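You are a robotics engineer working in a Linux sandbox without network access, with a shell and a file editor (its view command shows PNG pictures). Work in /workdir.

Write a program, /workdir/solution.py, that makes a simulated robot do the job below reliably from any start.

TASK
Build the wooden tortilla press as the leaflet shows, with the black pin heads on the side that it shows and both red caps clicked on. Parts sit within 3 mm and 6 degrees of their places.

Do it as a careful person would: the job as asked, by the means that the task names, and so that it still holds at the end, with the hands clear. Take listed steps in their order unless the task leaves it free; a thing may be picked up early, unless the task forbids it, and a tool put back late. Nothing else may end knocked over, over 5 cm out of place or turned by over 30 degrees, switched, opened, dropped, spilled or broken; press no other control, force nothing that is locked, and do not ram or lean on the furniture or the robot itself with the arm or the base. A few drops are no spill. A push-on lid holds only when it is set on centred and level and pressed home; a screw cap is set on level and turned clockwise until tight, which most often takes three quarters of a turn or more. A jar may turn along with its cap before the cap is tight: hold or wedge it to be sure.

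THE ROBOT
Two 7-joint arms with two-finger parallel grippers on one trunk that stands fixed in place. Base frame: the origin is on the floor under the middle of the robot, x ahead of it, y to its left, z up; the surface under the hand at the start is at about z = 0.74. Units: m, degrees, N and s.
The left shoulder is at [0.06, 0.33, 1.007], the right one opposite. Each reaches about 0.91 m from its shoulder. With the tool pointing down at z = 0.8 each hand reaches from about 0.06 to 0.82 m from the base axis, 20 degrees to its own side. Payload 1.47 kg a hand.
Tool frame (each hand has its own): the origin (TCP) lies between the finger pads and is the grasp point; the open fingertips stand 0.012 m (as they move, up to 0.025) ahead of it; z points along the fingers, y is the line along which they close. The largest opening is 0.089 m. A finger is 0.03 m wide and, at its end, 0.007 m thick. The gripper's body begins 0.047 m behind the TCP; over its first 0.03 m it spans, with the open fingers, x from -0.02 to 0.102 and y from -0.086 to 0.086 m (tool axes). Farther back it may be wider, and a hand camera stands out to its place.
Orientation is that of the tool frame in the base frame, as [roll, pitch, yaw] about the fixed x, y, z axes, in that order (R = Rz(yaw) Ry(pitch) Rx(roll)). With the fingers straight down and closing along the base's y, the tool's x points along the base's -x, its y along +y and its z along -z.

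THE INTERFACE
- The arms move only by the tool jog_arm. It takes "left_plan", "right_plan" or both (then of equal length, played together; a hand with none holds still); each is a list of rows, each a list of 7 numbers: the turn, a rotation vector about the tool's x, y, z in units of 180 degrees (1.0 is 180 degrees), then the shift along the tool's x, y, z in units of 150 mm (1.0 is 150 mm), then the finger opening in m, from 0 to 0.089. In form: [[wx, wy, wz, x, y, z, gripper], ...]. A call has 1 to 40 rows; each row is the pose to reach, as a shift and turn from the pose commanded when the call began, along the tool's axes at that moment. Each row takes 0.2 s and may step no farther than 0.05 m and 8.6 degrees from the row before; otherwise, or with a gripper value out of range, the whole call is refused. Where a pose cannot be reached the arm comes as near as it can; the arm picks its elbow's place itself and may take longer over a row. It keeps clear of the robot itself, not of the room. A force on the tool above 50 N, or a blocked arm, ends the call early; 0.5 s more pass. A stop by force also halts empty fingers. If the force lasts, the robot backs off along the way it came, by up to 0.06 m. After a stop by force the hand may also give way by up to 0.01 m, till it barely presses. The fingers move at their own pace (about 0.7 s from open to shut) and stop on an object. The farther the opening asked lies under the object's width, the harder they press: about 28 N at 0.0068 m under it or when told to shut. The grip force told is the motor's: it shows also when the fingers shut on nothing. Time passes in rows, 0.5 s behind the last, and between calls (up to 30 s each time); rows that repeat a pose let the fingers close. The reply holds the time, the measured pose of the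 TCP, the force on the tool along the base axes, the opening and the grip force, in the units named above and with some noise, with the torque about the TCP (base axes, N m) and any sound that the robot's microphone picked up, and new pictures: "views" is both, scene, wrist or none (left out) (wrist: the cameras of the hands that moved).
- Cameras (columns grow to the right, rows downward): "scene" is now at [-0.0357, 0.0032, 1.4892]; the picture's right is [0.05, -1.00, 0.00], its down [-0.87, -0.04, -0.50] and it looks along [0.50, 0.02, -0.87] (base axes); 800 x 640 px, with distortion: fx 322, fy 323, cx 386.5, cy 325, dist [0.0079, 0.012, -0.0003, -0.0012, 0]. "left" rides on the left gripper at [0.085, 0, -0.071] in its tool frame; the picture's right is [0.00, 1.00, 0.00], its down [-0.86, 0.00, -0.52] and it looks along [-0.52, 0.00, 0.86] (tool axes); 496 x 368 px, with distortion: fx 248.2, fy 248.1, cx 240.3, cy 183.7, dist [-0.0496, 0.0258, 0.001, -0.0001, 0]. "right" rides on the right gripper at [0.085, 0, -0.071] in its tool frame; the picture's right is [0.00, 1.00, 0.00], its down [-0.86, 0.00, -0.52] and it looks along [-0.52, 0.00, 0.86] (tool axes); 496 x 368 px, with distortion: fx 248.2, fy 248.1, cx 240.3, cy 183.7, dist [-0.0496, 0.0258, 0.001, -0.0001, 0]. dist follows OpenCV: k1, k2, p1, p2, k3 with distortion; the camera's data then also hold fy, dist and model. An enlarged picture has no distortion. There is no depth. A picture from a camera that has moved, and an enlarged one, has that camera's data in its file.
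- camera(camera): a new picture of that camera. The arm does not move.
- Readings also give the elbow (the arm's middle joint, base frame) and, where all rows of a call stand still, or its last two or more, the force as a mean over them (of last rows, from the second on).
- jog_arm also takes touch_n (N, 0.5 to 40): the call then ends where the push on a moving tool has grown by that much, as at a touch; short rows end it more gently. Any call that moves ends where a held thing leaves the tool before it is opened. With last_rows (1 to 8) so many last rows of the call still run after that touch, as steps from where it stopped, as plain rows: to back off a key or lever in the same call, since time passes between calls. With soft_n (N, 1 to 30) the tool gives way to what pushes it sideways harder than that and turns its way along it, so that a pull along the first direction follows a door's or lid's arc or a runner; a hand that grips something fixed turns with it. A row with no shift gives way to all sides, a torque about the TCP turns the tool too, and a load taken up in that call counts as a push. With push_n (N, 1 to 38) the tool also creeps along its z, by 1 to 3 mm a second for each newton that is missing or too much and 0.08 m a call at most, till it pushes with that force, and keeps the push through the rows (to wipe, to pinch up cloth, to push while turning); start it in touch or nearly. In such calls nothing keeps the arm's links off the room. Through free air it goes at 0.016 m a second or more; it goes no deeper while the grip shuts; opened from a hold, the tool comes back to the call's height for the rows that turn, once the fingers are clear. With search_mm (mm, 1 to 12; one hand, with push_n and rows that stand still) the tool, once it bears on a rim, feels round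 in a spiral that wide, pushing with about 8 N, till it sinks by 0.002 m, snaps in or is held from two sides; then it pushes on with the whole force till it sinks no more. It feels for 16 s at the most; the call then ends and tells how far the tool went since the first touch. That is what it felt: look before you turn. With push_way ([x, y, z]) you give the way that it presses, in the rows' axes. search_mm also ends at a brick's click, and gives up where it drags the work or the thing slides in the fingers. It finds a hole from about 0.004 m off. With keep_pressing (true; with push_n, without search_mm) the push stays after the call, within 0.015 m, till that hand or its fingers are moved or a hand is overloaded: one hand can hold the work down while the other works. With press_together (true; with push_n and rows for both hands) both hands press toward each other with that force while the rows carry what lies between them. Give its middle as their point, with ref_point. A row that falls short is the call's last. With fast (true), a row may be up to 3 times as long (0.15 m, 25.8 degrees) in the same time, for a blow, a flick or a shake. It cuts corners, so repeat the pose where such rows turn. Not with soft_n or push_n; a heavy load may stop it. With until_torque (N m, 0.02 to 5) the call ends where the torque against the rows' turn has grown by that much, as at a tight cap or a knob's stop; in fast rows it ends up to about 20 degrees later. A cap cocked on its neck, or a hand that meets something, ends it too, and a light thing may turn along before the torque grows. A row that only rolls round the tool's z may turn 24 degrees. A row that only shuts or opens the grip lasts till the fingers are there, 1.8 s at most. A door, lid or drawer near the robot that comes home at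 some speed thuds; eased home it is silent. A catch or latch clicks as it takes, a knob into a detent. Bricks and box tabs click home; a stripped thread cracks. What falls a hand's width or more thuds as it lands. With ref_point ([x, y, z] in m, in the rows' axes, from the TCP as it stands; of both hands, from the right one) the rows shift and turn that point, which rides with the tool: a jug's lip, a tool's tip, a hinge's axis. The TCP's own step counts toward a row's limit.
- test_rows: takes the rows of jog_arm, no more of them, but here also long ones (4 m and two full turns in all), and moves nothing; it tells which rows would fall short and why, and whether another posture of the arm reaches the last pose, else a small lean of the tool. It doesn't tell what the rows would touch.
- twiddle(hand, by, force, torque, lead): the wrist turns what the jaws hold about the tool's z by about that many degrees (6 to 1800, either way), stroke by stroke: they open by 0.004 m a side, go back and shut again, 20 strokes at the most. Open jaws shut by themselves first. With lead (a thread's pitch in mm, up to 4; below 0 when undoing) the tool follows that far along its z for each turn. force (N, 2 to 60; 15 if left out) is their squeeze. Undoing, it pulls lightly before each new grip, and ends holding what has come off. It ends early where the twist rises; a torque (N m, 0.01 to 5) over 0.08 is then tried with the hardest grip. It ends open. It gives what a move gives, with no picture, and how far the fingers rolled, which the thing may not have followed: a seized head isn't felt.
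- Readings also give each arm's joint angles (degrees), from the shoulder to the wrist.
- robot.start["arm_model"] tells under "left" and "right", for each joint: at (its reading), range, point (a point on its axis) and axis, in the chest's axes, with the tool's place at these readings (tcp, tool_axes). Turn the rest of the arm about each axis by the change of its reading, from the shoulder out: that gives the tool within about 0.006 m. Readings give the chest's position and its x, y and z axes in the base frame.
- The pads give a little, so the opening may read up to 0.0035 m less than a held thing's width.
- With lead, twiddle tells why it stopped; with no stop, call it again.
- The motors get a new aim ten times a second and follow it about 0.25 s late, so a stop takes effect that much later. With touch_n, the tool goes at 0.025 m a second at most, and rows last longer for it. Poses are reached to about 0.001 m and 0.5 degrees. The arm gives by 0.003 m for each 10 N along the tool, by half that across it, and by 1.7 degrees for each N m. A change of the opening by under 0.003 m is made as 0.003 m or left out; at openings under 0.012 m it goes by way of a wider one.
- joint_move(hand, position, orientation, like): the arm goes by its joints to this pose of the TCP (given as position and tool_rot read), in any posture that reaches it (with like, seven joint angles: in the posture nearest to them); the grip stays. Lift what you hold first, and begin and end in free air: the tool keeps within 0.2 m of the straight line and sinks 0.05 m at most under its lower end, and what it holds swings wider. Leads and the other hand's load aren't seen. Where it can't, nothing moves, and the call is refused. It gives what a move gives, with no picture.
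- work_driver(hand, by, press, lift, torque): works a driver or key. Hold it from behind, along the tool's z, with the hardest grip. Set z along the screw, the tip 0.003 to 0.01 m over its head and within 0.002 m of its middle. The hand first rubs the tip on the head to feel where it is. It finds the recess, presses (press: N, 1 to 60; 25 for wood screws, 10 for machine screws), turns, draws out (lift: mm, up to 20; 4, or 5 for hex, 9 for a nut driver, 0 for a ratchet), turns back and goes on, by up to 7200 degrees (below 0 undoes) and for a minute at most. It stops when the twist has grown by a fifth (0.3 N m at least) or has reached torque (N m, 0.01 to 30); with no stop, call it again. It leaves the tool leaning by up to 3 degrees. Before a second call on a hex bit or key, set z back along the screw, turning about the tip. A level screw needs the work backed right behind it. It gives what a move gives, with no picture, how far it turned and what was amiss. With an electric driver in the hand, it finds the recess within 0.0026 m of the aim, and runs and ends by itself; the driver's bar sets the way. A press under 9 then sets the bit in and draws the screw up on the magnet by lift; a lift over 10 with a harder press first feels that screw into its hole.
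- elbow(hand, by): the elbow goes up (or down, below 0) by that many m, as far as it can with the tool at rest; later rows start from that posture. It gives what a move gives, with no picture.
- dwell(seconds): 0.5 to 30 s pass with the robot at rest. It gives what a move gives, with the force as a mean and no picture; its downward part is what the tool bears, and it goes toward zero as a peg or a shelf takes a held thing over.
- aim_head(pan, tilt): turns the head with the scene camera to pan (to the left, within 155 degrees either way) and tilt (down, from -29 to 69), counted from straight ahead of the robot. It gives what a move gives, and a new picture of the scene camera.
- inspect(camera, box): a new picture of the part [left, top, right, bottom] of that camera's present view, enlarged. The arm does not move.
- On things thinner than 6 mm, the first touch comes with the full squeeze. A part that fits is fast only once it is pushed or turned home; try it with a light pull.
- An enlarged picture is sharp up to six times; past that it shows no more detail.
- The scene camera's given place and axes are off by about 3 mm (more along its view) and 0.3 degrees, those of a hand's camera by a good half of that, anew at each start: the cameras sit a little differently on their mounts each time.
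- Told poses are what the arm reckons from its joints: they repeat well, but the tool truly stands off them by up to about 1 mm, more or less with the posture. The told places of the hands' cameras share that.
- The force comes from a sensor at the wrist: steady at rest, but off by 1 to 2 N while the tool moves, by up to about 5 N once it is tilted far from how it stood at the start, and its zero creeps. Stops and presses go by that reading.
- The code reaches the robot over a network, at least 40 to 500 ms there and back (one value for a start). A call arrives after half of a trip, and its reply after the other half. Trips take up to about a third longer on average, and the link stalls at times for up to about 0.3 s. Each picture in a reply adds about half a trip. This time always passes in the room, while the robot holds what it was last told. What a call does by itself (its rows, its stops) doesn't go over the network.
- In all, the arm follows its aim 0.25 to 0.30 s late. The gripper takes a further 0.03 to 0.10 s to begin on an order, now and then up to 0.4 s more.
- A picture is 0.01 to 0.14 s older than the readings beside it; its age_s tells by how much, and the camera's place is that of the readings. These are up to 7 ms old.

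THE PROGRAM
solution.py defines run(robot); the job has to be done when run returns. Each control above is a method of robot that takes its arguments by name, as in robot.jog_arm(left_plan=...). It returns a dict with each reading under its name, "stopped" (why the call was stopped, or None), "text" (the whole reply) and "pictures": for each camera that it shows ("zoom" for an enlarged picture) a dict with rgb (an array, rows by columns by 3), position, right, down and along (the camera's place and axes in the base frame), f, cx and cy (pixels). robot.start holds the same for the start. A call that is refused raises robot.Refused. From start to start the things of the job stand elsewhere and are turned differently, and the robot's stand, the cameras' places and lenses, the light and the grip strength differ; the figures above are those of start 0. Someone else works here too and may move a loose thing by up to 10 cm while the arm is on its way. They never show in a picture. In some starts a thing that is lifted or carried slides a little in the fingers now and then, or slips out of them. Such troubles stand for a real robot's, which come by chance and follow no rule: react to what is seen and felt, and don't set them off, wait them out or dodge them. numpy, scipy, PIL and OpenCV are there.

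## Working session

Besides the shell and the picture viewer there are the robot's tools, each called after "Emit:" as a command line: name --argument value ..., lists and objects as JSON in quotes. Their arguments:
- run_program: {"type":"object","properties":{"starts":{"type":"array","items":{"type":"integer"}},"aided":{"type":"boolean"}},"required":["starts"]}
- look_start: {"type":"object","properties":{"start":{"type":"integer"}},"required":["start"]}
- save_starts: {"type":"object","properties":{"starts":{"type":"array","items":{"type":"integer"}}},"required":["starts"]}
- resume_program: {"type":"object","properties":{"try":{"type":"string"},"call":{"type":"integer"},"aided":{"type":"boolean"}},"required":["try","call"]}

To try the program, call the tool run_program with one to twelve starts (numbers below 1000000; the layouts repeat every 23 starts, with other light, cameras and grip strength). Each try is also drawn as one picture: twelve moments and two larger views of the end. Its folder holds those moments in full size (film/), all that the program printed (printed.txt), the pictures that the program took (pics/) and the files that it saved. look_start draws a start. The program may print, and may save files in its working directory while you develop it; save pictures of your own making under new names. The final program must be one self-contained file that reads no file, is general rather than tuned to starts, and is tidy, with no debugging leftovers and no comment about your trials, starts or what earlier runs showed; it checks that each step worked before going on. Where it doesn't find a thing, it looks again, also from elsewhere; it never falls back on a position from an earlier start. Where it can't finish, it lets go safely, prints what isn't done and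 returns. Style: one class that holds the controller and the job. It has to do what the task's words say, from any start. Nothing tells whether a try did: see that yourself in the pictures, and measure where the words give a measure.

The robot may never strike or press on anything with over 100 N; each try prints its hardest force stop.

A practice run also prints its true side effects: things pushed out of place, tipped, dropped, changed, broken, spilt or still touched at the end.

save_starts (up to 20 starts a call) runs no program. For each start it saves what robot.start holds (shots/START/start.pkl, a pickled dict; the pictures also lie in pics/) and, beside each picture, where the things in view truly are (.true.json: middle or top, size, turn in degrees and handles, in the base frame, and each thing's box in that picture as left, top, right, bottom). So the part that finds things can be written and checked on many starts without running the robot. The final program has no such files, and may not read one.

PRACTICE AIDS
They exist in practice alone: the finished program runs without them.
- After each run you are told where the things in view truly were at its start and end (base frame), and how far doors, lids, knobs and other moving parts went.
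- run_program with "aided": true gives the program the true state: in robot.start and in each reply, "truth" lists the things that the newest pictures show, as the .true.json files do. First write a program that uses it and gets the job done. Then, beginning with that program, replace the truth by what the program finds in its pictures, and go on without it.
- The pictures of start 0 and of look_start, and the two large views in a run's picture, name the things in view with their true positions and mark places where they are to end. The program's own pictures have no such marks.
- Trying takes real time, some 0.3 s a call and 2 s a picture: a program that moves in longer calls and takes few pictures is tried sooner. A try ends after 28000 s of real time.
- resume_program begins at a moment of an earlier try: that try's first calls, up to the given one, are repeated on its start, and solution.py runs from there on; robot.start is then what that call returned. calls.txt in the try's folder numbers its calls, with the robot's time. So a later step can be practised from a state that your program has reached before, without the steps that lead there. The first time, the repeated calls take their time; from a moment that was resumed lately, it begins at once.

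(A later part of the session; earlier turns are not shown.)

```bash
cd /workdir/dev; cat sight.py
```

```text
# ---------------------------------------------------------------- pictures

# For each colour: log(R/G) and log(B/G), how much these vary, and the highest log(G), all counted
# from the table's. Brighter light is bluer, by so much for each step in log(G).
TINTS = np.float32([(0, -0.01, 0.04, 0.045, 0.7), (0.33, -0.23, 0.045, 0.065, 1),
                    (0.53, -0.12, 0.06, 0.08, 0), (1, 0.14, 0.19, 0.1, -0.15),
                    (0.14, 0.19, 0.1, 0.1, -0.55), (0.21, 0.03, 0.05, 0.055, 1.2),
                    (-0.54, -0.04, 0.15, 0.1, 0)])
BLUER = 0.15

# What a pixel that looks like a colour (column) says for a thing of a colour (row) being there.
EVIDENCE = np.float32([(1, 0, 0, 0, 0, 0, 0),
                       (-1.3, 1, -0.7, -1, -0.5, 0.1, -1),
                       (-1.3, -0.5, 1, 0, -0.5, -0.2, 0),
                       (-1.3, -1, -0.3, 1, -0.5, -0.5, -1),
                       (-1, -1, -1, -1, 1, 0.3, -1),
                       (-1.3, -0.1, -0.1, 0, 0.5, 1, 0),
                       (-1, -1, -1, -1, 0, -0.5, 1),
                       (-1.3, 0.5, 0.2, 0.3, 0.8, 1, 0.3)])


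def tints(levels):
    """log(R/G), log(B/G) and log(G) of each pixel."""
    logs = np.log(levels + 4)
    return logs[..., [0, 2, 1]] - logs[..., 1:2] * np.float32([1, 1, 0])


def burn(light):
    """The levels that a camera shows for this light, and their slope: it flattens out toward white."""
    over = np.tanh(np.maximum(light - 213, 0) / 41)
    return np.minimum(light, 213) + 41 * over, 1 - over ** 2


def unburn(levels):
    return np.minimum(levels, 213) + 41 * np.arctanh(np.clip((levels - 213) / 41, 0, 0.96))


def colour_shares(levels, table):
    """How likely each pixel is to be of each colour, given the tints of the table."""
    tint, light = tints(levels), np.log(unburn(levels) + 4)
    shade = light[..., 1:2] - table[2]
    noise = 1.8 * np.exp(-tint[..., 2:]) + 0.006
    odds = []
    for red, blue, *spreads, top in TINTS:
        blue = blue + table[1] + BLUER * np.clip(shade, -1.5, 0.5)
        gains = np.concatenate([red + table[0] - blue, -blue, 0 * blue], -1)
        shown, slope = burn(np.exp(light[..., 2:] + gains) - 4)
        sigma = np.hypot(np.float32(spreads) * slope[..., 1:2], noise)
        miss = (((tint - tints(shown))[..., :2] / sigma) ** 2).sum(-1)
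        too_bright = np.exp(np.minimum(10 * (shade[..., 0] - top), 30))
        odds.append((1 + miss / 6) ** -4 / np.sqrt(sigma.prod(-1)) / (1 + too_bright))
    return np.float32(odds) / (sum(odds) + 0.02)


def pixel_grid(view):
    rows, columns = view.light.shape[:2]
    return np.stack(np.meshgrid(np.arange(columns), np.arange(rows)), -1).astype(np.float32)


def on_plane(view, pixels, height):
    """Where the pixels' rays meet a level plane."""
    ways = rays(view, pixels)
    steps = (height - view.pose[2, 3]) / np.minimum(ways[..., 2], -1e-3)
    return view.pose[:3, 3] + ways * steps[..., None]


def corners(poses, halves):
    return carry(poses, np.array(list(itertools.product((-1, 1), repeat=3))) * halves[:, None])


def paint(view, things, margin):
    """Draws the things' boxes into the view's maps of depth and of explained colours."""
    size = view.depth.shape[::-1]
    for thing in things:
        poses, halves = solids([thing])
        halves = halves + margin
        for k, points in enumerate(corners(poses, halves)):
            pixels, depths = project(view, points)
            if depths.max() < 0.01:
                continue
            low, high = (np.clip(p, 0, size).astype(int) for p in (pixels.min(0), pixels.max(0) + 2))
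            part = np.s_[low[1]:high[1], low[0]:high[0]]
            eye, ways = view.pose[:3, 3], view.ways[part]
            hits = ray_entries(eye, eye + ways.reshape(-1, 3), poses[k:k + 1], halves[k:k + 1])
            hits = np.where(hits > 0, hits, np.inf).reshape(ways.shape[:2])
            view.depth[part] = np.minimum(view.depth[part], hits + 4 * margin)
            if thing.kind in ("arm", "leaflet"):
                view.open[:, *part] &= hits == np.inf
            else:
                view.open[thing.shape.colours[k], *part] &= hits == np.inf


def colour_match(views, shape, poses, samples=60):
    """For each pose of a shape: how much of its colours it would explain less what speaks against
    it, and how much of it is in sight; both in mm² over all views."""
    pick = slice(None, None, len(shape.skin) // samples // 2 * 2 + 1)
    points = carry(poses, shape.skin[pick])
    normals = shape.normal[pick] @ np.swapaxes(poses[:, :3, :3], 1, 2)
    area = shape.area[pick] * shape.area.sum() / shape.area[pick].sum()
    score, seen = np.zeros((2, len(poses)))
    for view in views:
        pixels, depth = project(view, points)
        u, v = np.moveaxis(np.rint(np.clip(pixels, -1, 9999)).astype(int), -1, 0)
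        rows, columns = view.depth.shape
        inside = (u >= 0) & (u < columns) & (v >= 0) & (v < rows)
        u, v = u * inside, v * inside
        facing = np.maximum((unit(view.pose[:3, 3] - points) * normals).sum(-1), 0)
        nearness = (view.pose[2, 3] - TABLE) / np.maximum(view.pose[2, 3] - points[..., 2], 0.1)
        weight = area * facing * nearness ** 2 * (inside & (depth < view.depth[v, u]))
        if len(shape.halves) > 1:
            eyes = carry(inverse(poses), view.pose[None, :3, 3])[:, 0]
            entries = ray_entries(eyes, shape.skin[pick], shape.poses[:1], shape.halves[:1])
            weight *= (entries > 1) | (shape.skin_of[pick] == 0)
        score += (weight * view.evidence[shape.colour[pick], v, u]).sum(1)
        seen += weight.sum(1)
    return score, seen


def edge_lines(view, thing, blockers, most=260):
    """The thing's edge points that the view shows: their places, their pixels, the way across the
    edge in the picture (outward at an outline), and the colour inside."""
    shape, eye = thing.shape, view.pose[:3, 3]
    toward = unit(carry(inverse(thing.pose), eye[None]) - shape.edge)
    a, b = (toward * shape.side_a).sum(1), (toward * shape.side_b).sum(1)
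    outline = (a > 0) != (b > 0)
    points = carry(thing.pose, shape.edge)
    pixels, depth = project(view, points)
    size = np.array(view.light.shape[1::-1])
    keep = (outline | shape.crease & (np.minimum(a, b) > 0.03)) & (depth > 0.03)
    keep = np.flatnonzero(keep & ((pixels > 4) & (pixels < size - 5)).all(1))
    own = ray_entries(eye, points[keep], thing.pose @ shape.poses, shape.halves)
    own[shape.edge_of[keep], np.arange(len(keep))] = np.inf
    entries = np.vstack([own, ray_entries(eye, points[keep], *blockers)])
    keep = keep[~((entries > 0) & (entries < 1 - 1.5 * MM / depth[keep])).any(0)]
    spans = length(np.cross(shape.along[keep], toward[keep]))
    keep = keep[np.diff(np.rint(spans.cumsum() * most / max(most, spans.sum())), prepend=0) > 0]

    def in_picture(ways):
        return project(view, points[keep] + MM * ways[keep] @ thing.pose[:3, :3].T)[0] - pixels[keep]

    along = unit(in_picture(shape.along))
    across = along[:, ::-1] * [1, -1]
    across *= np.where((across * in_picture(shape.side_a + shape.side_b)).sum(1) < 0, -1, 1)[:, None]
    return Record(view=view, thing=thing, points=points[keep], pixels=pixels[keep], across=across,
                  along=along, depth=depth[keep], outline=outline[keep],
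                  colour=shape.colours[shape.edge_of[keep]])


STEPS = np.arange(-32, 33)


def edge_profiles(lines, step):
    """Along each line across an edge: how likely each step is the edge, and its exact place."""
    view = lines.view
    spots = (lines.pixels[:, None, None] + step * STEPS[:, None, None] * lines.across[:, None, None]
             + np.arange(-3, 4, 1.5)[:, None] * lines.along[:, None, None]).astype(np.float32)
    flat = spots.reshape(len(spots), -1, 2)
    light = cv2.remap(cv2.GaussianBlur(view.light, (0, 0), 0.4 + 0.4 * step), flat, None,
                      cv2.INTER_LINEAR, borderMode=cv2.BORDER_REPLICATE)
    slope = length(np.gradient(light.reshape(*spots.shape[:3], 3).mean(2), axis=1))
    before, after = np.roll(slope, 1, 1), np.roll(slope, -1, 1)
    places = STEPS + np.clip((after - before) / np.maximum(4 * slope - 2 * before - 2 * after, 1e-9),
                             -0.5, 0.5)
    floor = np.maximum(3 * np.median(slope, 1, keepdims=True), 0.025)
    strength = (slope >= np.maximum(before, after)) * slope ** 2 / (slope ** 2 + floor ** 2)
    u, v = np.clip(np.rint(spots[:, :, 2]), 0, np.array(view.light.shape[1::-1]) - 1).astype(int).T
    share = np.clip(view.says[lines.colour, v, u].T + 1, 0, 1)
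    inside, outside = np.roll(share, 3, 1), np.roll(share, -3, 1)
    agree = np.where(lines.outline[:, None], inside, np.maximum(inside, outside))
    strength[:, [0, -1]] = 0
    return strength * (0.4 + 0.6 * np.sqrt(agree)), places * step


def freedom(members, pose, mm, degrees, risen=0.0):
    """Things or views that may have moved together, by about so much in the axes of the pose. They
    are taken to stand too high by what they have risen."""
    sigma = np.concatenate([np.broadcast_to(mm, 3) * MM, np.radians(np.broadcast_to(degrees, 3))])
    return Record(members=members, pose=pose.copy(), sigma=sigma, done=np.eye(6)[2] * risen / sigma)


def fit_edges(views, freedoms, others, random):
    """Moves things and views within their freedoms till the things' edges lie on the pictures'.
    Each moved thing gets its support, the share of its edge points found, and their number."""
    things = list({id(m): m for f in freedoms for m in f.members if hasattr(m, "shape")}.values())
    for thing in things:
        thing.support = thing.shown = 0
    for reach in (1.0, 0.25, 0.0):
        sets = []
        for view, thing in itertools.product(views, things):
            rest = [t for t in things + others if t is not thing and not (
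                t.kind == "rest" and thing.kind == "pin")]
            lines = edge_lines(view, thing, solids(rest + view.arms))
            if len(lines.points) < 3:
                continue
            rate = lines.across @ view.pose[:3, :2].T * view.f
            rate -= ((lines.pixels - view.centre) * lines.across).sum(1)[:, None] * view.pose[:3, 2]
            rate /= lines.depth[:, None]
            lines.rates = np.hstack([
                (any(m is thing for m in f.members) - any(m is view for m in f.members)) * f.sigma
                * np.hstack([rate @ f.pose[:3, :3],
                             np.cross(lines.points - f.pose[:3, 3], rate) @ f.pose[:3, :3]])
                for f in freedoms])
            step = max(1.0, reach * np.percentile(length(lines.rates), 80) / 12)
            lines.strength, lines.places = edge_profiles(lines, step)
            lines.step = np.full(len(rate), step)
            lines.blur = np.hypot(0.7 * step, 0.3 * MM * view.f / lines.depth)
            sets.append(lines)
        if not sets:
            return
        rates, strength, places, steps, blur = (np.concatenate([getattr(s, name) for s in sets])
                                                for name in ("rates", "strength", "places", "step", "blur"))
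        done = np.concatenate([f.done for f in freedoms])
        move = np.zeros(len(done))
        for scale, k in itertools.product((reach, reach / 3) if reach else (), range(len(freedoms))):
            own = np.s_[6 * k:6 * k + 6]
            rows = np.flatnonzero(rates[:, own].any(1))
            rows = rows[::len(rows) // 500 + 1]
            if not len(rows):
                continue
            width = max(1.0, 0.22 * scale * np.median(length(rates[rows, own]) / steps[rows]))
            wide = (strength[rows, None] * np.exp(-0.5 * ((STEPS[:, None] - STEPS) / width) ** 2)).max(2)
            trials = np.tile(move, (1200, 1))
            trials[1:, own] += scale * 1.2 * random.standard_normal((1199, 6))
            cells = np.clip(np.rint(trials @ rates[rows].T / steps[rows]), -32, 32).astype(int) + 32
            found = wide[np.arange(len(rows)), cells].sum(1) / max(len(rows), 60)
            move = trials[np.argmax(found - 0.006 * ((trials + done) ** 2).sum(1))]
        every = np.arange(len(rates))
        for slack in (2.5, 2.0, 1.5, 1.2, 1.0, 1.0):
            miss = (places - (rates @ move)[:, None]) / blur[:, None]
            fitting = strength * np.exp(-0.5 * (miss / slack / 1.5) ** 2)
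            best = fitting.argmax(1)
            weighted = rates.T * fitting[every, best] / blur ** 2 / 6
            move = np.linalg.solve(weighted @ rates + np.eye(len(move)),
                                   weighted @ places[every, best] - done)
        for f, step in zip(freedoms, move.reshape(-1, 6)):
            change = f.pose @ nudge(step * f.sigma) @ inverse(f.pose)
            f.done, f.pose = f.done + step, change @ f.pose
            for member in f.members:
                member.pose = change @ member.pose
    owner = np.concatenate([[id(s.thing)] * len(s.points) for s in sets])
    for thing in things:
        found = fitting[every, best][owner == id(thing)]
        thing.shown, thing.support = len(found), found.sum() / max(len(found), 1)


def lie(kind, *turns):
    """A way to lie: the turns, with the middle of the shape's first piece over the origin."""
    pose = np.linalg.multi_dot([np.eye(4), np.eye(4), *turns])
    return pose @ shift(*-SHAPES[kind].poses[0, :3, 3])


LIES = {kind: [lie(kind)] for kind in SHAPES}
for post_kind in ("short post", "tall post"):
    LIES[post_kind] += [lie(post_kind, turn(X, 90)), lie(post_kind, turn(Y, 90)),
                        lie(post_kind, turn(Y, 180))]
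LIES["pin"] = [lie("pin", turn(Y, 90)), lie("pin", turn(Y, 95))]
LIES["cap"] += [lie("cap", turn(Y, 90)), lie("cap", turn(Y, 180))]
# The lies in which a part is set down; the more often one is listed, the more often it is tried.
STEADY_LIES = {"short post": [0, 0, 0, 0, 1, 2, 3], "tall post": [0, 0, 0, 0, 1, 2, 3], "pin": [1],
               "cap": [0, 0, 0, 1, 1, 2]}
# Slopes along a thing's two level axes, for things that lean on others.
SLOPES = np.array(sorted(itertools.product((0, -0.12, 0.12, -0.25, 0.25, -0.45, 0.45), repeat=2),
                         key=length))
LOOSE_THINGS = [["lid"], ["block"], ["lever"], ["rest"], ["pin"] * 2,
                ["short post", "tall post"] * 2, ["cap"] * 2]
# How far (mm, degrees; in its own axes) a part may sit from its place in the press.
PLAY = {"short post": ((0.4, 0.4, 0.15), (0.6, 0.6, 1)), "tall post": ((0.4, 0.4, 0.15), (0.6, 0.6, 1)),
        "lid": ((1, 0.8, 0.15), (0.1, 0.1, 0.6)), "lever": ((1, 0.8, 0.3), (0.2, 0.2, 0.6)),
        "pin": ((0.4, 0.4, 2), (0.5, 0.5, 0.01)), "cap": ((0.5, 0.5, 1), (1, 1, 0.01))}
```

```bash
cd /workdir/dev; cat motion.py
```

```text
# The arm's links are what lies within GIRTH of these boxes (x, y, z ranges). Each is given in one
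# of four frames: the upper arm's, the elbow's, the forearm's end's and the wrist's.
GIRTH = 46 * MM
LINK_FRAMES = [0, 0, 1, 1, 1, 2, 3, 3]
LINKS = np.array([((0, 0), (-10, 10), (0, 245)), ((12, 32), (-10, 28), (240, 275)),
                  ((0, 0), (-45, 45), (0, 0)), ((22, 62), (-25, 25), (20, 75)),
                  ((74, 78), (-3, 3), (55, 250)), ((0, 0), (-45, 8), (-110, 0)),
                  ((0, 76), (-5, 5), (-2, 2)), ((76, 76), (0, 0), (0, 60))]) * MM
# Changes of the joint angles that raise the hand.
RAISES = np.radians([(0, -up, 0, fold, 0, up - fold, 0) for up, fold in (
    (4, 0), (8, 0), (16, 0), (26, 0), (38, 0), (30, 25), (50, 0), (50, 35), (70, 50))])
DOWN = turn(Y, 180)
ROUNDS = 12


class PressBuilder:
    """The controller and the job."""

    def __init__(self, robot):
        self.robot = robot
        self.state = robot.start
        self.random = np.random.default_rng(0)
        self.things = []
        self.steps = leaflet_steps()
        self.seats = [seat for step in self.steps for seat in step]
        self.table = self.board = self.heights = None
        self.tried, self.surprises = [], []
        self.exits = {h: [] for h in HANDS}
        self.opening = {h: min(0.089, self.state[h + "_width"]) for h in HANDS}
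        self.load = dict.fromkeys(HANDS)
        self.arms = {h: self.read_arm(robot.start["arm_model"][h]) for h in HANDS}
        self.lenses = {name: dict(p) for name, p in robot.start["pictures"].items()}
        self.mounts = {h: inverse(self.tool(h)) @ self.camera_pose(self.lenses[h]) for h in HANDS}
        self.camera_errors = {name: np.eye(4) for name in self.lenses}
        self.table_tints, self.calibrated = {}, set()

    # ------------------------------------------------------------ readings

    def tool(self, hand):
        pose = shift(*self.state[hand + "_position"])
        pose[:3, :3] = Rotation.from_euler("xyz", self.state[hand + "_tool_rot"], True).as_matrix()
        return pose

    def joints(self, hand):
        return np.radians(self.state[hand + "_joint angles"])

    def force(self, hand):
        return np.array(self.state[hand + "_wrist_force"])

    def width(self, hand):
        return self.state[hand + "_width"]

    @staticmethod
    def need(condition, trouble):
        if not condition:
            raise RuntimeError(trouble)

    def take_in(self, reply):
        self.state = reply
        if "snap" in reply["text"]:
            for seat in self.seats:
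                seat.clicked = seat.kind == "cap" and bool(seat.guides[0].part)
        for hand, part in self.load.items():
            if part and self.width(hand) < part.width - 4 * MM:
                self.load[hand], self.things = None, self.others(part)
                raise RuntimeError(f"the {part.kind} slipped out of the fingers")
            if part:
                part.pose = self.tool(hand) @ part.in_hand
        self.need("leant on" not in reply["text"], "an arm touched something")
        return reply["stopped"]

    # ------------------------------------------------------------ arm model

    def read_arm(self, model):
        chest = frame(self.state["chest position"], *np.array(self.state["chest axes"])[1:])
        axes = unit(np.array(model["axis"]) @ chest[:3, :3].T)
        tool = shift(*model["tcp"])
        tool[:3, :3] = Rotation.from_matrix(np.array(model["tool_axes"]).T).as_matrix()
        limits = np.radians(model["range"]) + [0.1, -0.1]
        limits[[3, 5], 0], limits[3, 1] = np.radians([36, 25]), np.radians(168)
        return Record(at=np.radians(model["at"]), limits=limits, axes=axes,
                      points=carry(chest, np.array(model["point"])), tool=chest @ tool,
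                      spins=np.cross(np.eye(3), axes[:, None]))

    def chain(self, hand, joints):
        """For rows of joint angles: the tool's pose and each joint's point and axis."""
        arm = self.arms[hand]
        change = (joints - arm.at)[..., None, None]
        turns = np.eye(3) + np.sin(change) * arm.spins + (1 - np.cos(change)) * arm.spins @ arm.spins
        link = np.tile(np.eye(4), (len(joints), 1, 1))
        points, axes = np.empty((2, len(joints), 7, 3))
        for j in range(7):
            points[:, j] = link[:, :3, :3] @ arm.points[j] + link[:, :3, 3]
            axes[:, j] = link[:, :3, :3] @ arm.axes[j]
            link[:, :3, :3] = link[:, :3, :3] @ turns[:, j]
            link[:, :3, 3] = points[:, j] - link[:, :3, :3] @ arm.points[j]
        return link @ arm.tool, points, axes

    def solve(self, hand, poses, swivel=0.0, seeds=None):
        """Joint angles for tool poses with the third joint fixed, and the strain of each posture
        (inf where the pose is out of reach)."""
        arm = self.arms[hand]
        if seeds is None:
            way = poses[:, :3, 3] - 0.25 * poses[:, :3, 2] - arm.points[0]
            joints = np.tile([0, 0.2, swivel, 1.7, 0, 1.6, 0], (len(poses), 1))
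            joints[:, 0] = np.arctan2(way[:, 1], way[:, 0]) * arm.axes[0, 2] - swivel
        else:
            joints = seeds.copy()
        low, high = arm.limits.T
        miss, busy = np.ones(len(poses)), np.arange(len(poses))
        for count in range(40):
            tools, points, axes = self.chain(hand, joints[busy])
            twist = poses[busy, :3, :3] @ np.swapaxes(tools[:, :3, :3], 1, 2)
            if count == 0:
                local = np.swapaxes(tools[:, :3, :3], 1, 2) @ poses[:, :3, :3]
                roll = np.arctan2(local[:, 1, 0] - local[:, 0, 1], local[:, 0, 0] + local[:, 1, 1])
                joints[:, 6] += roll * (axes[:, 6] * tools[:, :3, 2]).sum(1)
                continue
            error = np.hstack([(poses[busy] - tools)[:, :3, 3],
                               0.3 * Rotation.from_matrix(twist).as_rotvec()])
            rates = np.concatenate([np.cross(axes, tools[:, None, :3, 3] - points), 0.3 * axes], 2)
            rates[:, 2] = 0
            gram = np.swapaxes(rates, 1, 2) @ rates + 1e-4 * np.eye(6)
            step = (rates @ np.linalg.solve(gram, error[..., None]))[..., 0]
            joints[busy] += step / np.maximum(1, np.abs(step).max(1, keepdims=True) / 0.4)
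            joints[:, :6] = np.clip(joints[:, :6], low[:6], high[:6])
            miss[busy] = length(error)
            busy = busy[miss[busy] > 2e-4]
            if not len(busy):
                break
        if seeds is None:
            joints[:, 6] = (joints[:, 6] + np.pi) % (2 * np.pi) - np.pi
        degrees = np.degrees(joints)
        near_end = [(65 - degrees[:, 3]) / 15, (degrees[:, 3] - 150) / 12, (45 - degrees[:, 5]) / 15,
                    (degrees[:, 5] - 155) / 15, (np.abs(degrees[:, 6]) - 160) / 8,
                    (np.abs(degrees[:, 4]) - 60) / 45]
        strain = (np.maximum(near_end, 0) ** 2).sum(0) + np.abs(joints[:, 2])
        return joints, np.where((miss < 1e-3) & (np.abs(joints[:, 6]) < high[6]), strain, np.inf)

    def link_boxes(self, hand, joints):
        tools, points, axes = self.chain(hand, joints)

        def link(origin, z, toward):
            return frame(origin, unit(np.cross(z, toward - origin)), z)

        along = axes[:, 4] * np.sign((axes[:, 4] * (points[:, 4] - points[:, 3])).sum(1))[:, None]
        wrist = link(points[:, 5], tools[:, :3, 2], points[:, 6])
        links = np.stack([link(points[:, 1], unit(points[:, 2] - points[:, 1]), points[:, 3]),
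                          link(points[:, 3], along, points[:, 4]),
                          frame(points[:, 5], axes[:, 5], along), wrist], 1)
        poses, halves = box_set(LINKS)
        return links[:, LINK_FRAMES] @ poses, halves

    def body(self, hand):
        """The arm with its gripper as it stands, as a thing."""
        links, link_halves = self.link_boxes(hand, self.joints(hand)[None])
        poses, halves = box_set(hand_boxes(min(self.width(hand) + 3 * MM, 0.089)))
        return Record(kind="arm", pose=np.eye(4), hand=hand, shape=Record(
            poses=np.concatenate([self.tool(hand) @ poses, links[0]]),
            halves=np.concatenate([halves, link_halves + GIRTH])))

    # ------------------------------------------------------------ room to move

    def obstacles(self, hand, without=()):
        """The boxes that a hand has to keep off, grown by a margin that suits each."""
        other = HANDS[hand == "left"]
        margins = {"leaflet": 8, "arm": 6}
        things = [t for t in self.things if t is not self.load[hand]
                  and not any(t is w for w in without)] + [self.body(other)]
        poses, halves = solids(things)
        built = [id(seat.part) for seat in self.seats]
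        halves = halves + MM * np.repeat([margins.get(t.kind, 0.7 if id(t) in built else 1.5) for t in things],
                                         [len(t.shape.halves) for t in things])[:, None]
        right, left = (-0.75, 0.75) if self.table is None else self.table.sides + [-0.1, 0.1]
        x, y = self.arms[other].points[0, :2]
        room = [((-1, 2), (-2, 2), (0, TABLE)), ((-1, 2), (left, 2), (0, 3)),
                ((-1, 2), (-2, right), (0, 3)), ((-0.2, 0.07), (-0.07, 0.07), (0, 1.6)),
                ((x - 0.08, x + 0.08), (y - 0.1, y + 0.1), (0, 1.09))]
        if not self.things:
            room.append(((0.2, 1), (-1, 1), (0, 1.015)))
        room_poses, room_halves = box_set(np.array(room))
        return np.concatenate([poses, room_poses]), np.concatenate([halves, room_halves])

    def hand_room(self, hand, tools, opening, obstacles):
        """The gap round the gripper at these tool poses, less a margin behind the fingertips."""
        poses, halves = box_set(hand_boxes(opening))
        halves[4:] += 3 * MM
        x, y = self.arms[hand].points[0, :2]
        column = box_set(np.array([((x - 0.08, x + 0.08), (y - 0.09, y + 0.09), (0, 1.09))]))
        return clearance(tools[:, None] @ poses, halves,
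                         *[np.concatenate(pair) for pair in zip(obstacles, column)])

    def arm_room(self, hand, joints, obstacles):
        return clearance(*self.link_boxes(hand, joints), *obstacles, 0.035 + GIRTH) - GIRTH - 5 * MM

    def path_room(self, hand, joints, obstacles):
        tools = self.chain(hand, joints)[0]
        room = np.minimum(self.hand_room(hand, tools, self.width(hand), obstacles),
                          self.arm_room(hand, joints, obstacles))
        part = self.load[hand]
        if part:
            poses = tools[:, None] @ part.in_hand @ part.shape.poses
            room = np.minimum(room, clearance(poses, part.shape.halves, *obstacles))
        return room

    def route(self, hand, goal):
        """Postures that lead to the goal in straight joint moves through free air, or None."""
        start, obstacles = self.joints(hand), self.obstacles(hand)
        wanted = min(0.02, self.path_room(hand, np.array([start, goal]), obstacles).min() - 2 * MM)
        vias = (np.array([start, goal, (start + goal) / 2])[:, None] + RAISES).reshape(-1, 7)
        scatter = self.random.standard_normal((9, *vias.shape)) * np.radians([14, 8, 10, 14, 14, 14, 0])
        scatter[0] = 0
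        vias = np.clip(vias + scatter, *self.arms[hand].limits.T)
        roomy = self.path_room(hand, vias.reshape(-1, 7), obstacles).reshape(vias.shape[:2]) > wanted
        nodes = np.vstack([start, goal, vias[roomy]])
        costs = length((nodes[:, None] - nodes)[..., :6]) + 0.1 + [0, 0, *length(scatter[roomy])]
        free = set()
        for _ in range(150):
            before = dijkstra(costs, indices=0, return_predecessors=True)[1]
            way = [1]
            while way[0] > 0:
                way.insert(0, before[way[0]])
            if way[0] < 0:
                break
            for a, b in set(zip(way, way[1:])) - free:
                count = int(np.abs((nodes[b] - nodes[a]) * [1, 1, 1, 1, 0.6, 0.6, 0.3]).max() / 0.03) + 2
                if self.path_room(hand, np.linspace(nodes[a], nodes[b], count), obstacles).min() < wanted:
                    costs[a, b] = costs[b, a] = np.inf
                    break
                free.add((a, b))
            else:
                return list(nodes[way[1:]])
        return None

    # ------------------------------------------------------------ moves

    def swing(self, hand, goal):
        """One straight move of the joints, cut in two where it is long or would swing wide."""
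        start = self.joints(hand)
        tools = self.chain(hand, np.linspace(start, goal, 11))[0]
        path, widest = tools[:, :3, 3], np.abs(goal - start).max()
        if (widest < 2.5 and length(path - np.linspace(path[0], path[-1], 11)).max() < 0.12
                and path[:, 2].min() > path[[0, -1], 2].min() - 0.03):
            angles = Rotation.from_matrix(tools[-1, :3, :3]).as_euler("xyz", True)
            try:
                return not self.take_in(self.robot.joint_move(
                    hand=hand, position=path[-1].tolist(), orientation=angles.tolist(),
                    like=np.degrees(goal).tolist()))
            except self.robot.Refused:
                if widest < 0.5:
                    return False
        return self.swing(hand, (start + goal) / 2) and self.swing(hand, goal)

    def travel(self, hand, goal):
        """Takes the arm to a posture through free air."""
        if np.abs(goal - self.joints(hand)).max() < 0.06:
            return self.jog(hand, self.chain(hand, goal[None])[0][0])
        way = self.route(hand, goal)
        return way is not None and all(self.swing(hand, joints) for joints in way)

    def jog(self, hand, goal, step=0.02, rest=0, **options):
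        """A straight move of the tool in rows of this length; tells whether it got there."""
        while True:
            way = between(self.tool(hand), goal)
            count = int(np.ceil(max(length(way[:3]) / step, length(way[3:]) / 0.1, 1)))
            shares = (list(range(1, count + 1)) + [count] * rest)[:40]
            row = np.concatenate([way[3:] / np.pi, way[:3] / 0.15]) / count
            plan = [(row * k).tolist() + [self.opening[hand]] for k in shares]
            stopped = self.take_in(self.robot.jog_arm(**{hand + "_plan": plan}, **options))
            if stopped or count <= 40 or "out of reach" in self.state["text"]:
                return not stopped and length((goal - self.tool(hand))[:3, 3]) < 3 * MM

    def set_fingers(self, hand, opening):
        self.opening[hand] = float(np.clip(opening, 0, 0.089))
        plan = [[0.0] * 6 + [self.opening[hand]]] * 2
        self.take_in(self.robot.jog_arm(**{hand + "_plan": plan}))

    def park(self, hand):
        side = np.sign(self.arms[hand].points[0, 1])
        pose = shift(0.29, 0.45 * side, 1.15) @ turn(Z, 90 * side) @ DOWN
        goal = self.solve(hand, pose[None])[0][0]
        return (length((pose - self.tool(hand))[:3, 3]) < 0.01 or self.travel(hand, goal)
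                or self.tool(hand)[2, 3] > 1.05 and self.swing(hand, goal))

    def postures(self, hand, tools, opening, obstacles, offsets=()):
        """Joint angles and costs (inf where it can't be done) for working at these tool poses.
        The hand must also have room and reach at the offsets from them; the angles are those at
        the last offset."""
        stations = [np.zeros(3), *offsets]
        wrists = tools[:, :3, 3] - 0.247 * tools[:, :3, 2] - self.arms[hand].points[0]
        depth = (wrists * tools[:, :3, 2]).sum(1)
        aside = np.sqrt(np.maximum(length(wrists) ** 2 - depth ** 2, 0)) - 0.076
        costs = np.where(np.hypot(depth, aside) < 0.648, 0.0, np.inf)
        for offset in stations:
            live = np.flatnonzero(costs < np.inf)
            room = self.hand_room(hand, shift(*offset) @ tools[live], opening, obstacles)
            tight = np.where(room > 0.8 * MM, np.maximum(1 - room / 0.008, 0) ** 2, np.inf)
            costs[live] = np.maximum(costs[live], tight)
        joints, strains = np.zeros((len(tools), 7)), np.full(len(tools), np.inf)
        for swivel in (0.0, 0.5, -0.5):
            live = np.flatnonzero((costs < np.inf) & (strains == np.inf))
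            found, worst = None, np.zeros(len(live))
            for offset in stations[:1] + stations[1:][-1:]:
                if not len(live):
                    break
                found, strain = self.solve(hand, shift(*offset) @ tools[live], swivel, found)
                good = (strain < np.inf) & (self.arm_room(hand, found, obstacles) > 0)
                live, found, worst = live[good], found[good], np.maximum(worst, strain)[good]
            if len(live):
                joints[live], strains[live] = found, worst
        return joints, costs + strains

    def viewpoint(self, hand, target, sights, distances):
        """Brings a hand's camera to look at a point along one of the sights (the first is the
        best), with nothing in between."""
        cameras, ranks = [], []
        for (rank, sight), (far, distance) in itertools.product(enumerate(sights),
                                                                enumerate(distances)):
            sight = unit(sight)
            base = frame(target - distance * sight, unit(np.cross(sight, [0.02, 1, 0.01])), sight)
            cameras += [base @ turn(Z, roll) for roll in range(0, 360, 30)]
            ranks += [0.2 * rank + 0.3 * far] * 12
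        cameras = np.array(cameras)
        tools = cameras @ inverse(self.mounts[hand])
        joints, costs = self.postures(hand, tools, self.width(hand), self.obstacles(hand))
        costs += ranks + 0.1 * np.abs(joints[:, 6] - self.joints(hand)[6])
        others = [self.body(HANDS[hand == "left"])] + [t for t in self.things if t.kind == "leaflet"]
        tries = 0
        for k in np.argsort(costs):
            if costs[k] == np.inf or tries == 4:
                break
            if ray_entries(cameras[k, :3, 3], target[None], *solids(others)).min() < 1:
                continue
            if self.path_room(hand, joints[k:k + 1], self.obstacles(hand))[0] < 0.015:
                continue
            tries += 1
            if self.travel(hand, joints[k]):
                return True
        return False

    # ------------------------------------------------------------ pictures

    @staticmethod
    def camera_pose(picture):
        along = unit(picture["along"])
        return frame(picture["position"], unit(np.cross(along, picture["right"])), along)
```

```bash
cd /workdir/dev; cat vision.py
```

```text
    def shoot(self, camera, points=None, margin=0.02):
        """A view of the points with a margin round them, or of all that the camera sees."""
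        lens = self.lenses[camera]
        size = np.array(lens["rgb"].shape[1::-1])
        low, high = 0 * size, size
        if points is not None:
            pose = self.tool(camera) @ self.mounts[camera] if camera in HANDS else self.camera_pose(lens)
            pixels, depths = project(Record(pose=pose, f=lens["f"], centre=[lens["cx"], lens["cy"]]), points)
            reach = margin * lens["f"] / np.maximum(depths, 0.06)[:, None]
            low = np.clip((pixels - reach).min(0), 0, 0.8 * size)
            high = np.clip((pixels + reach).max(0), low + 0.2 * size, size)
        reply = self.robot.inspect(camera=camera, box=[int(edge) for edge in (*low, *high)])
        return self.make_view(camera, reply["pictures"]["zoom"])

    def make_view(self, camera, picture):
        pose = self.camera_pose(picture) @ self.camera_errors[camera]
        view = Record(camera=camera, pose=pose, f=picture["f"], rgb=picture["rgb"],
                      centre=np.array([picture["cx"], picture["cy"]]),
                      light=np.log(picture["rgb"].astype(np.float32) + 16),
                      arms=[self.body(hand) for hand in HANDS])
        levels = cv2.GaussianBlur(view.rgb.astype(np.float32), (0, 0), 1.0)
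        if camera not in self.table_tints:
            x, y, _ = np.moveaxis(on_plane(view, pixel_grid(view), TABLE), -1, 0)
            tint = tints(unburn(levels[(x > 0.25) & (x < 0.85) & (np.abs(y) < 0.6)]))
            dim, middling = np.percentile(tint[:, 2], [25, 35])
            tint = tint[(tint[:, 2] > min(dim, 5.3)) & (tint[:, 2] < max(middling, 5.55))]
            greenest = tint[:, 0] < np.percentile(tint[:, 0], 15) + 0.09
            self.table_tints[camera] = np.median(tint[greenest], 0)
        view.says = np.tensordot(EVIDENCE, colour_shares(levels, self.table_tints[camera]), 1)
        return view

    def calibrate(self, view):
        """Learns how a hand's camera sits on its mount from where it shows the open fingers."""
        hand = view.camera
        tool = view.pose @ inverse(self.mounts[hand] @ self.camera_errors[hand])
        fingers = Record(kind="open fingers", shape=SHAPES["open fingers"], pose=tool.copy())
        view.arms = []
        fit_edges([view], [freedom([fingers], tool, 2, 0.01)], [], self.random)
        if fingers.support > 0.35:
            self.camera_errors[hand] = (inverse(tool @ self.mounts[hand]) @ tool
                                        @ inverse(fingers.pose) @ view.pose)
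        return fingers.support > 0.35

    def find_table(self, view):
        green = cv2.morphologyEx(np.uint8(view.says[GREEN] > 0.5), cv2.MORPH_OPEN, np.ones((7, 7)))
        _, labels, stats, _ = cv2.connectedComponentsWithStats(green)
        sizes = stats[:, cv2.CC_STAT_AREA] * (np.arange(len(stats)) > 0)
        points = on_plane(view, pixel_grid(view)[(sizes > 0.25 * sizes.max())[labels]], TABLE)
        middle, size, angle = cv2.minAreaRect(points[:, :2].astype(np.float32))
        pose = shift(*middle, TABLE) @ turn(Z, angle)
        self.table = Record(pose=pose, half=np.array(size) / 2,
                            sides=np.array([points[:, 1].min(), points[:, 1].max()]))

    def inside_table(self, points):
        """How far points lie within the table's edges."""
        local = carry(inverse(self.table.pose), points)
        return (self.table.half - np.abs(local[..., :2])).min(-1)

    # ------------------------------------------------------------ finding things

    def weigh(self, view):
        """What each pixel says for or against a new thing of each colour."""
        view.evidence = np.where(view.open, view.says, np.minimum(view.says, 0))
        view.evidence[:, ~view.on_table] *= 0.15

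    def settle(self, kind, lie, spots, bare=False):
        """Poses of a thing that lies a certain way at spots (x, y, turn), on what is there."""
        shape = SHAPES[kind]
        poses = frame(spots * [1, 1, 0], np.stack([-np.sin(spots[:, 2]), np.cos(spots[:, 2]),
                                                   0 * spots[:, 2]], -1), Z)
        under = carry(lie, shape.skin[shape.normal @ lie[2, :3] < -0.8])
        under = under[::len(under) // 40 + 1]
        cells = np.clip(np.rint((carry(poses, under)[..., :2] + 1.2) / 0.004).astype(int), 0, 599)
        ground = np.full(cells.shape[:2], TABLE) if bare else self.heights[cells[..., 1], cells[..., 0]]
        middle = carry(lie, shape.middle[None])[0]
        slopes = SLOPES if kind in GRIPS and not bare else SLOPES[:1]
        rises = (ground[:, None] - under[:, 2] - slopes @ (under - middle)[:, :2].T).max(2)
        best = (rises + 2 * MM * slopes.any(1)).argmin(1)
        poses[:, 2, 3] = rises[np.arange(len(best)), best]
        tilts = np.tile(np.eye(4), (len(best), 1, 1))
        tilts[:, :3, :3] = Rotation.from_rotvec(slopes[best] @ np.array([-Y, X])).as_matrix()
        return poses @ shift(*middle) @ tilts @ shift(*-middle) @ lie

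    def guesses(self, views, kind, lie):
        """The likeliest few poses for a thing of this kind that lies this way."""
        shape = SHAPES[kind]
        colour, size = shape.colours[0], shape.halves.max()
        count = 5 if kind == "leaflet" else 3
        anchor = carry(lie, shape.poses[0, None, :3, 3])[0]
        low = carry(lie, shape.skin)[:, 2].min()
        seeds = []
        for view in views:
            pixels = np.argwhere(view.evidence[colour] * view.on_table > 0.4)[:, ::-1]
            if len(pixels):
                heights = TABLE + anchor[2] - low + self.random.choice([0, 0, 0.025], 500)
                seeds.append(on_plane(view, self.random.choice(pixels, 500), heights))
        if not seeds:
            return []
        spots = np.vstack(seeds)
        spin = 0 if kind == "cap" and abs(lie[2, 2]) > 0.9 else 1.5
        spots[:, 2] = self.random.uniform(0, 4.2 * spin, len(spots))
        for scale in (0.3, 0.2, 0.12, 0.07, 0.04, 0):
            poses = self.settle(kind, lie, spots)
            scores = colour_match(views, shape, poses, 150 if scale < 0.1 else 60)[0]
            scores[self.inside_table(spots) < -0.005] = -np.inf
            best = []
            while len(best) < 2 * count and scores.max() > -np.inf:
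                best.append(scores.argmax())
                apart = spots - spots[best[-1]]
                scores[(length(apart[:, :2]) < 0.5 * size) & (np.cos(apart[:, 2]) > 0.85)] = -np.inf
            steps = self.random.standard_normal((len(best), 70, 3)) * [size, size, spin] * scale
            steps[:, 0] = 0
            spots = (spots[best][:, None] + steps).reshape(-1, 3)
        return [Record(kind=kind, shape=shape, pose=poses[k]) for k in best[:count]]

    def lying_freedom(self, thing, mm, degrees, tilt=0.4):
        """A thing on the table can slide and turn; one that leans can tilt a good deal, too."""
        middle = carry(thing.pose, thing.shape.middle[None])[0]
        up = thing.pose[2, :3]
        if np.abs(up).max() < 0.998 and not (thing.kind in ("pin", "cap") and abs(up[2]) < 0.05):
            tilt = min(mm, 2.5)
        risen = carry(thing.pose, thing.shape.edge)[:, 2].min() - TABLE
        return freedom([thing], shift(*middle), (mm, mm, min(2 * tilt, 3)), (tilt, tilt, degrees),
                       risen * (risen < 3 * MM and thing.kind not in ("pin", "leaflet")))

    def rate(self, views, things):
        for thing in things:
            score, seen = colour_match(views, thing.shape, thing.pose[None], 999)
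            thing.score, thing.seen = score[0], seen[0]
        return sorted((t for t in things if t.score > 0.15 * t.seen), key=lambda t: -t.score)

    def adopt(self, views, thing):
        """Takes a thing into the picture of the table."""
        self.things.append(thing)
        for view in views:
            paint(view, [thing], 2.5 * MM)
            self.weigh(view)
        if thing.kind != "leaflet":
            for points in corners(*solids([thing])):
                top = points[:, 2].max() - (5 * MM if thing.kind == "rest" else 0)
                cells = cv2.convexHull(np.rint((points[:, :2] + 1.2) / 0.004).astype(np.int32))
                foot = cv2.fillConvexPoly(np.zeros(self.heights.shape, np.float32), cells, top)
                self.heights = np.maximum(self.heights, cv2.erode(foot, np.ones((3, 3))))

    def find(self, views, kinds, known):
        """Finds things of these kinds, the clearest first, and returns the kinds that are left.
        What is known from before is preferred where the pictures still bear it out."""
        kinds = list(kinds)
        while kinds:
            found = self.rate(views, [guess for kind in sorted(set(kinds)) for lie in LIES[kind]
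                                      for guess in self.guesses(views, kind, lie)])[:9]
            found += [turned(best, Z, angle) for best in found[:1] for angle in (90, 180, 270)]
            familiar = [turned(thing, Z, 0) for thing in known if thing.kind in kinds]
            found = self.rate(views, found + familiar)
            found = [t for t in found if t.score > 0.45 * found[0].score]
            for thing in found:
                size = thing.shape.halves.max()
                for mm in (25, 6) if thing.kind == "leaflet" else (3 + 30 * size,):
                    fit_edges(views, [self.lying_freedom(thing, mm, min(12, 1 + 0.25 / size))],
                              self.things, self.random)
            found = [t for t in self.rate(views, found)
                     if t.support > (0.45 if t.kind == "leaflet" else 0.3)]
            if not found:
                break
            thing = max(found, key=lambda t: t.score * t.support ** 1.5 * (5 + t.pose[2, 2])
                        * (1.2 if any(t is f for f in familiar) else 1))
            self.adopt(views, thing)
            kinds.remove(thing.kind)
        return kinds

    def review_seats(self, views):
        """Measures the press and checks which seats of the latest steps are really filled."""
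        due = next((k for k, step in enumerate(self.steps) if not all(s.part for s in step)), None)
        latest = self.steps[-1:] if due is None else self.steps[max(due - 1, 0):due + 1]
        hoped = [seat for seat in latest[-1] if not seat.part and seat.kind not in ("lid", "lever")]
        if self.seated():
            self.measure_press(views, 5, 2)
        if self.tried:
            for seat in hoped:
                seat.part = Record(kind=seat.kind, shape=SHAPES[seat.kind])
            self.measure_press(views, 1, 0.5)
        for seat in [seat for step in latest for seat in step if seat.part]:
            part = seat.part
            self.rate(views, [part])
            self.note("review", seat.kind, part.shown, round(part.support, 2), round(part.score / (part.seen + 1), 2))
            if any(seat is s for s in hoped):
                there = part.shown > 30 and part.support > 0.4 and part.score > 0.4 * part.seen
            else:
                there = part.shown < 30 or part.support > 0.25
            if not there:
                seat.part, seat.clicked, seat.seen = None, False, seat.pose

    def explain(self, views, known=()):
        """Works out afresh what is where, and returns the kinds that are not to be seen. The first
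        view is the wide one, which serves only for the leaflet."""
        self.things, self.heights = [], np.full((600, 600), TABLE)
        for view in views:
            pixels = pixel_grid(view)
            view.ways, view.depth = np.float32(rays(view, pixels)), np.full(pixels.shape[:2], np.inf)
            view.on_table = self.inside_table(on_plane(view, pixels, TABLE)) > 0.004
            view.open = np.ones(view.says.shape, bool)
            paint(view, view.arms, 0)
            self.weigh(view)
        missing = self.find(views, ["leaflet"], known)
        views = views[1:]
        missing += self.find(views, ["board"], known)
        if "board" not in missing:
            board = self.things[-1]
            if self.board and board.pose[:3, 0] @ self.board.pose[:3, 0] < 0:
                board.pose = board.pose @ turn(Z, 180)
            self.board = board
            self.review_seats(views)
            for seat in self.seated():
                self.adopt(views, seat.part)
        held = [part for part in self.load.values() if part]
        placed = [thing.kind for thing in self.seated() + held]
        for kinds in map(list, LOOSE_THINGS):
            for kind in placed:
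                if kind in kinds:
                    kinds.remove(kind)
            missing += self.find(views, kinds, known)
        self.things += held
        return missing

    def align(self, scenes, close_views):
        """Learns the scene camera's error from the hands' views of the same things."""
        before = scenes[0].pose
        things = [t for t in self.things if t.kind != "leaflet"]
        rest = [t for t in self.things if t.kind == "leaflet"]
        fit_edges(close_views, [freedom(things + scenes, self.board.pose, (7, 7, 0.1), (0.01, 0.01, 0.4))],
                  rest, self.random)
        fit_edges(scenes[1:] + close_views, [self.lying_freedom(t, 2, 2, 0.2) for t in things]
                  + [freedom(scenes, scenes[0].pose, 3, 0.3)]
                  + [freedom([v], v.pose, 0.5, 0.15) for v in close_views], rest, self.random)
        self.camera_errors["scene"] = self.camera_errors["scene"] @ inverse(before) @ scenes[0].pose

    def overlook(self, x, y):
        """A hand's view down on this place, as a list, which is empty where neither hand gets one."""
        for hand in HANDS if y > self.board.pose[1, 3] else HANDS[::-1]:
            sights = [(lean, 0, -1) for lean in (0, 0.2, 0.4, 0.7, -0.3)]
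            if not self.load[hand] and self.viewpoint(hand, np.array([x, y, TABLE]), sights, (0.36, 0.3)):
                if hand not in self.calibrated:
                    pads = carry(self.tool(hand), np.array([(15, -53, 11), (-15, 53, -20)]) * MM)
                    if self.calibrate(self.shoot(hand, pads, 0.008)):
                        self.calibrated.add(hand)
                view = self.shoot(hand)
                self.need(self.park(hand), "the arm found no way back")
                return [view]
        return []

    def survey(self):
        """Finds everything, with the scene camera and from above with the hands' cameras."""
        known = self.others(*[seat.part for seat in self.seats], *self.load.values())
        for tilt in (53, 45, 62):
            self.take_in(self.robot.aim_head(pan=0, tilt=tilt))
            self.lenses["scene"] = self.state["pictures"]["scene"]
            scenes = [self.shoot("scene")]
            self.find_table(scenes[0])
            x, y = self.table.pose[:2, 3]
            scenes += [self.shoot("scene", np.array([(x + a, y + b * side, TABLE) for a in (-0.33, 0.33)
                                                     for b in (0, 0.58)]), 0.03) for side in (1, -1)]
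            if not {"board", "leaflet"} & set(self.explain(scenes, known)):
                break
        else:
            raise RuntimeError("the board or the leaflet is not to be seen")
        middle = self.board.pose[:2, 3] + bool(known) * self.random.uniform(-0.06, 0.06, 2)
        views = self.overlook(*middle + [0, 0.25]) + self.overlook(*middle - [0, 0.25])
        if "scene" not in self.calibrated:
            self.align(scenes, views)
            self.calibrated.add("scene")
        views, self.surprises = views + self.surprises, []
        places = [(x + a, y + b) for b in (0.12, -0.12, 0.42, -0.42) for a in (-0.17, 0.17)]
        crowd = np.median([thing.pose[1, 3] for thing in self.things])
        places.sort(key=lambda place: abs(place[1] - crowd))
        while (missing := self.explain(scenes + views, known)) and places:
            views += self.overlook(*places.pop(0)) + self.overlook(*places.pop(0))
        self.need(not {"board", "leaflet"} & set(missing), "the board or the leaflet is lost")
        if not self.seated():
            pins = [t.pose[:3, 3] for t in self.things if t.kind in ("pin", "rest")]
            if pins and carry(inverse(self.board.pose), np.array(pins))[:, 1].mean() > 0:
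                self.board.pose = self.board.pose @ turn(Z, 180)
        return scenes + views

    # ------------------------------------------------------------ measuring at close range

    def seated(self):
        return [seat for seat in self.seats if seat.part]

    def others(self, *things):
        return [t for t in self.things if not any(t is u for u in things)]

    def move_press(self, pose):
        self.board.pose = pose
        for seat in self.seated():
            seat.part.pose = pose @ seat.pose

    def measure_press(self, views, mm, degrees, doubtful=None):
        """Fits the board with the parts in it. These have a little play, the doubtful one more.
        Returns the share of the press's edge points that was found, and their number."""
        parts, plays = [self.board], []
        for seat in self.seated():
            seat.part.pose = self.board.pose @ seat.pose
            play = (2, 2) if seat is doubtful else PLAY[seat.kind]
            plays.append(freedom([seat.part], seat.part.pose, *play))
            parts.append(seat.part)
        whole = freedom(parts, self.board.pose, (mm, mm, 0.7), (0.12, 0.12, degrees),
                        self.board.pose[2, 3] - TABLE)
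        fit_edges(views, [whole, *plays], self.others(*parts), self.random)
        for seat in self.seated():
            seat.seen = inverse(self.board.pose) @ seat.part.pose
        self.move_press(self.board.pose)
        shown = sum(part.shown for part in parts)
        return sum(part.support * part.shown for part in parts) / max(shown, 1), shown

    def grip_freedom(self, hand, mm, degrees):
        """A held part can slide and turn between the pads, but stays flat against them."""
        pads = self.tool(hand) @ shift(0, 0, 15 * MM)
        return freedom([self.load[hand]], pads, (mm, 0.6, mm), (0.25, degrees, 0.25))

    def measure_load(self, hand):
        """Finds how the part sits in the fingers; it may have slid down or turned there."""
        part, tool = self.load[hand], self.tool(hand)
        sinking = unit(tool[:3, 1] * tool[2, 1] - Z)
        near = [(0, 0.6, 0.6, 0), (0, 3, 4, 0.08), (0, 7, 10, 0.14)]
        far = [(slide * MM, 5, 12, 0.16) for slide in (9, 18, 27, 36)]
        fits = []
        for guesses in (near, far):
            start = tool @ part.in_hand
            box = corners(start @ part.shape.poses, part.shape.halves).reshape(-1, 3)
            view = self.shoot(hand, np.vstack([box, box + guesses[-1][0] * sinking]), 0.012)
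            for slide, mm, degrees, handicap in guesses:
                part.pose = shift(*slide * sinking) @ start
                fit_edges([view], [self.grip_freedom(hand, mm, degrees)], [], self.random)
                usual = fits[0].shown if fits else part.shown
                merit = (part.support - 0.3) * min(part.shown / max(usual, 20), 1.2) - handicap
                fits.append(Record(merit=merit, pose=part.pose, shown=part.shown))
            best = max(fits, key=lambda fit: fit.merit)
            if best.merit > 0.25:
                break
        if best.merit > 0:
            part.in_hand = inverse(tool) @ best.pose
        part.pose = tool @ part.in_hand
        self.note("load", part.kind, [round(f.merit, 2) for f in fits], between(inverse(part.grip), part.in_hand))

    def look_at_seat(self, hand, seat, mm, degrees, doubtful=None):
        """Measures the press round a seat with the camera of the hand that works there; False if
        the picture shows that it isn't where it was."""
        pose = self.board.pose @ seat.pose
        whole = seat.kind in ("lid", "lever")
        near = carry(pose, np.array([(0, 0, 24 * MM if "post" in seat.kind else 0)]))
        view = self.shoot(hand, None if whole else near, 0.055)
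        before = self.board.pose
        support, shown = self.measure_press([view], mm, degrees, doubtful)
        self.note("press", round(support, 2), between(before, self.board.pose), [(t.kind[:3], t.shown, round(t.support, 2)) for t in [self.board] + [s.part for s in self.seated()] if t.shown])
        if support * min(shown / 20, 1) < 0.3:
            self.move_press(before)
        return support > 0.3 or shown < 30

    def look_at_part(self, hand, part, mm):
        """Measures a loose part from close by; False if it turns out to lie the other way round."""
        view = self.shoot(hand, corners(*solids([part])).reshape(-1, 3), 0.012 + 3 * mm * MM)
        degrees = 0.01 if part.kind == "cap" and abs(part.pose[2, 2]) > 0.7 else mm
        ways = [turned(part, Z, 0)]
        if part.kind == "cap":
            ways.append(turned(part, Z if degrees == mm else X, 180))
            degrees *= 3
        for way in ways:
            fit_edges([view], [self.lying_freedom(way, mm, degrees)], self.others(part), self.random)
        best = ways[-1] if ways[-1].support > ways[0].support + 0.05 else ways[0]
        self.note("part", part.kind, [round(w.support, 2) for w in ways], best.shown, between(part.pose, best.pose))
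        if best.shown < 10 or best.support < 0.4:
            self.surprises, self.things = [view], self.others(part)
            raise RuntimeError(f"the {part.kind} is not where it was")
        part.pose = best.pose
        return best is ways[0]
```

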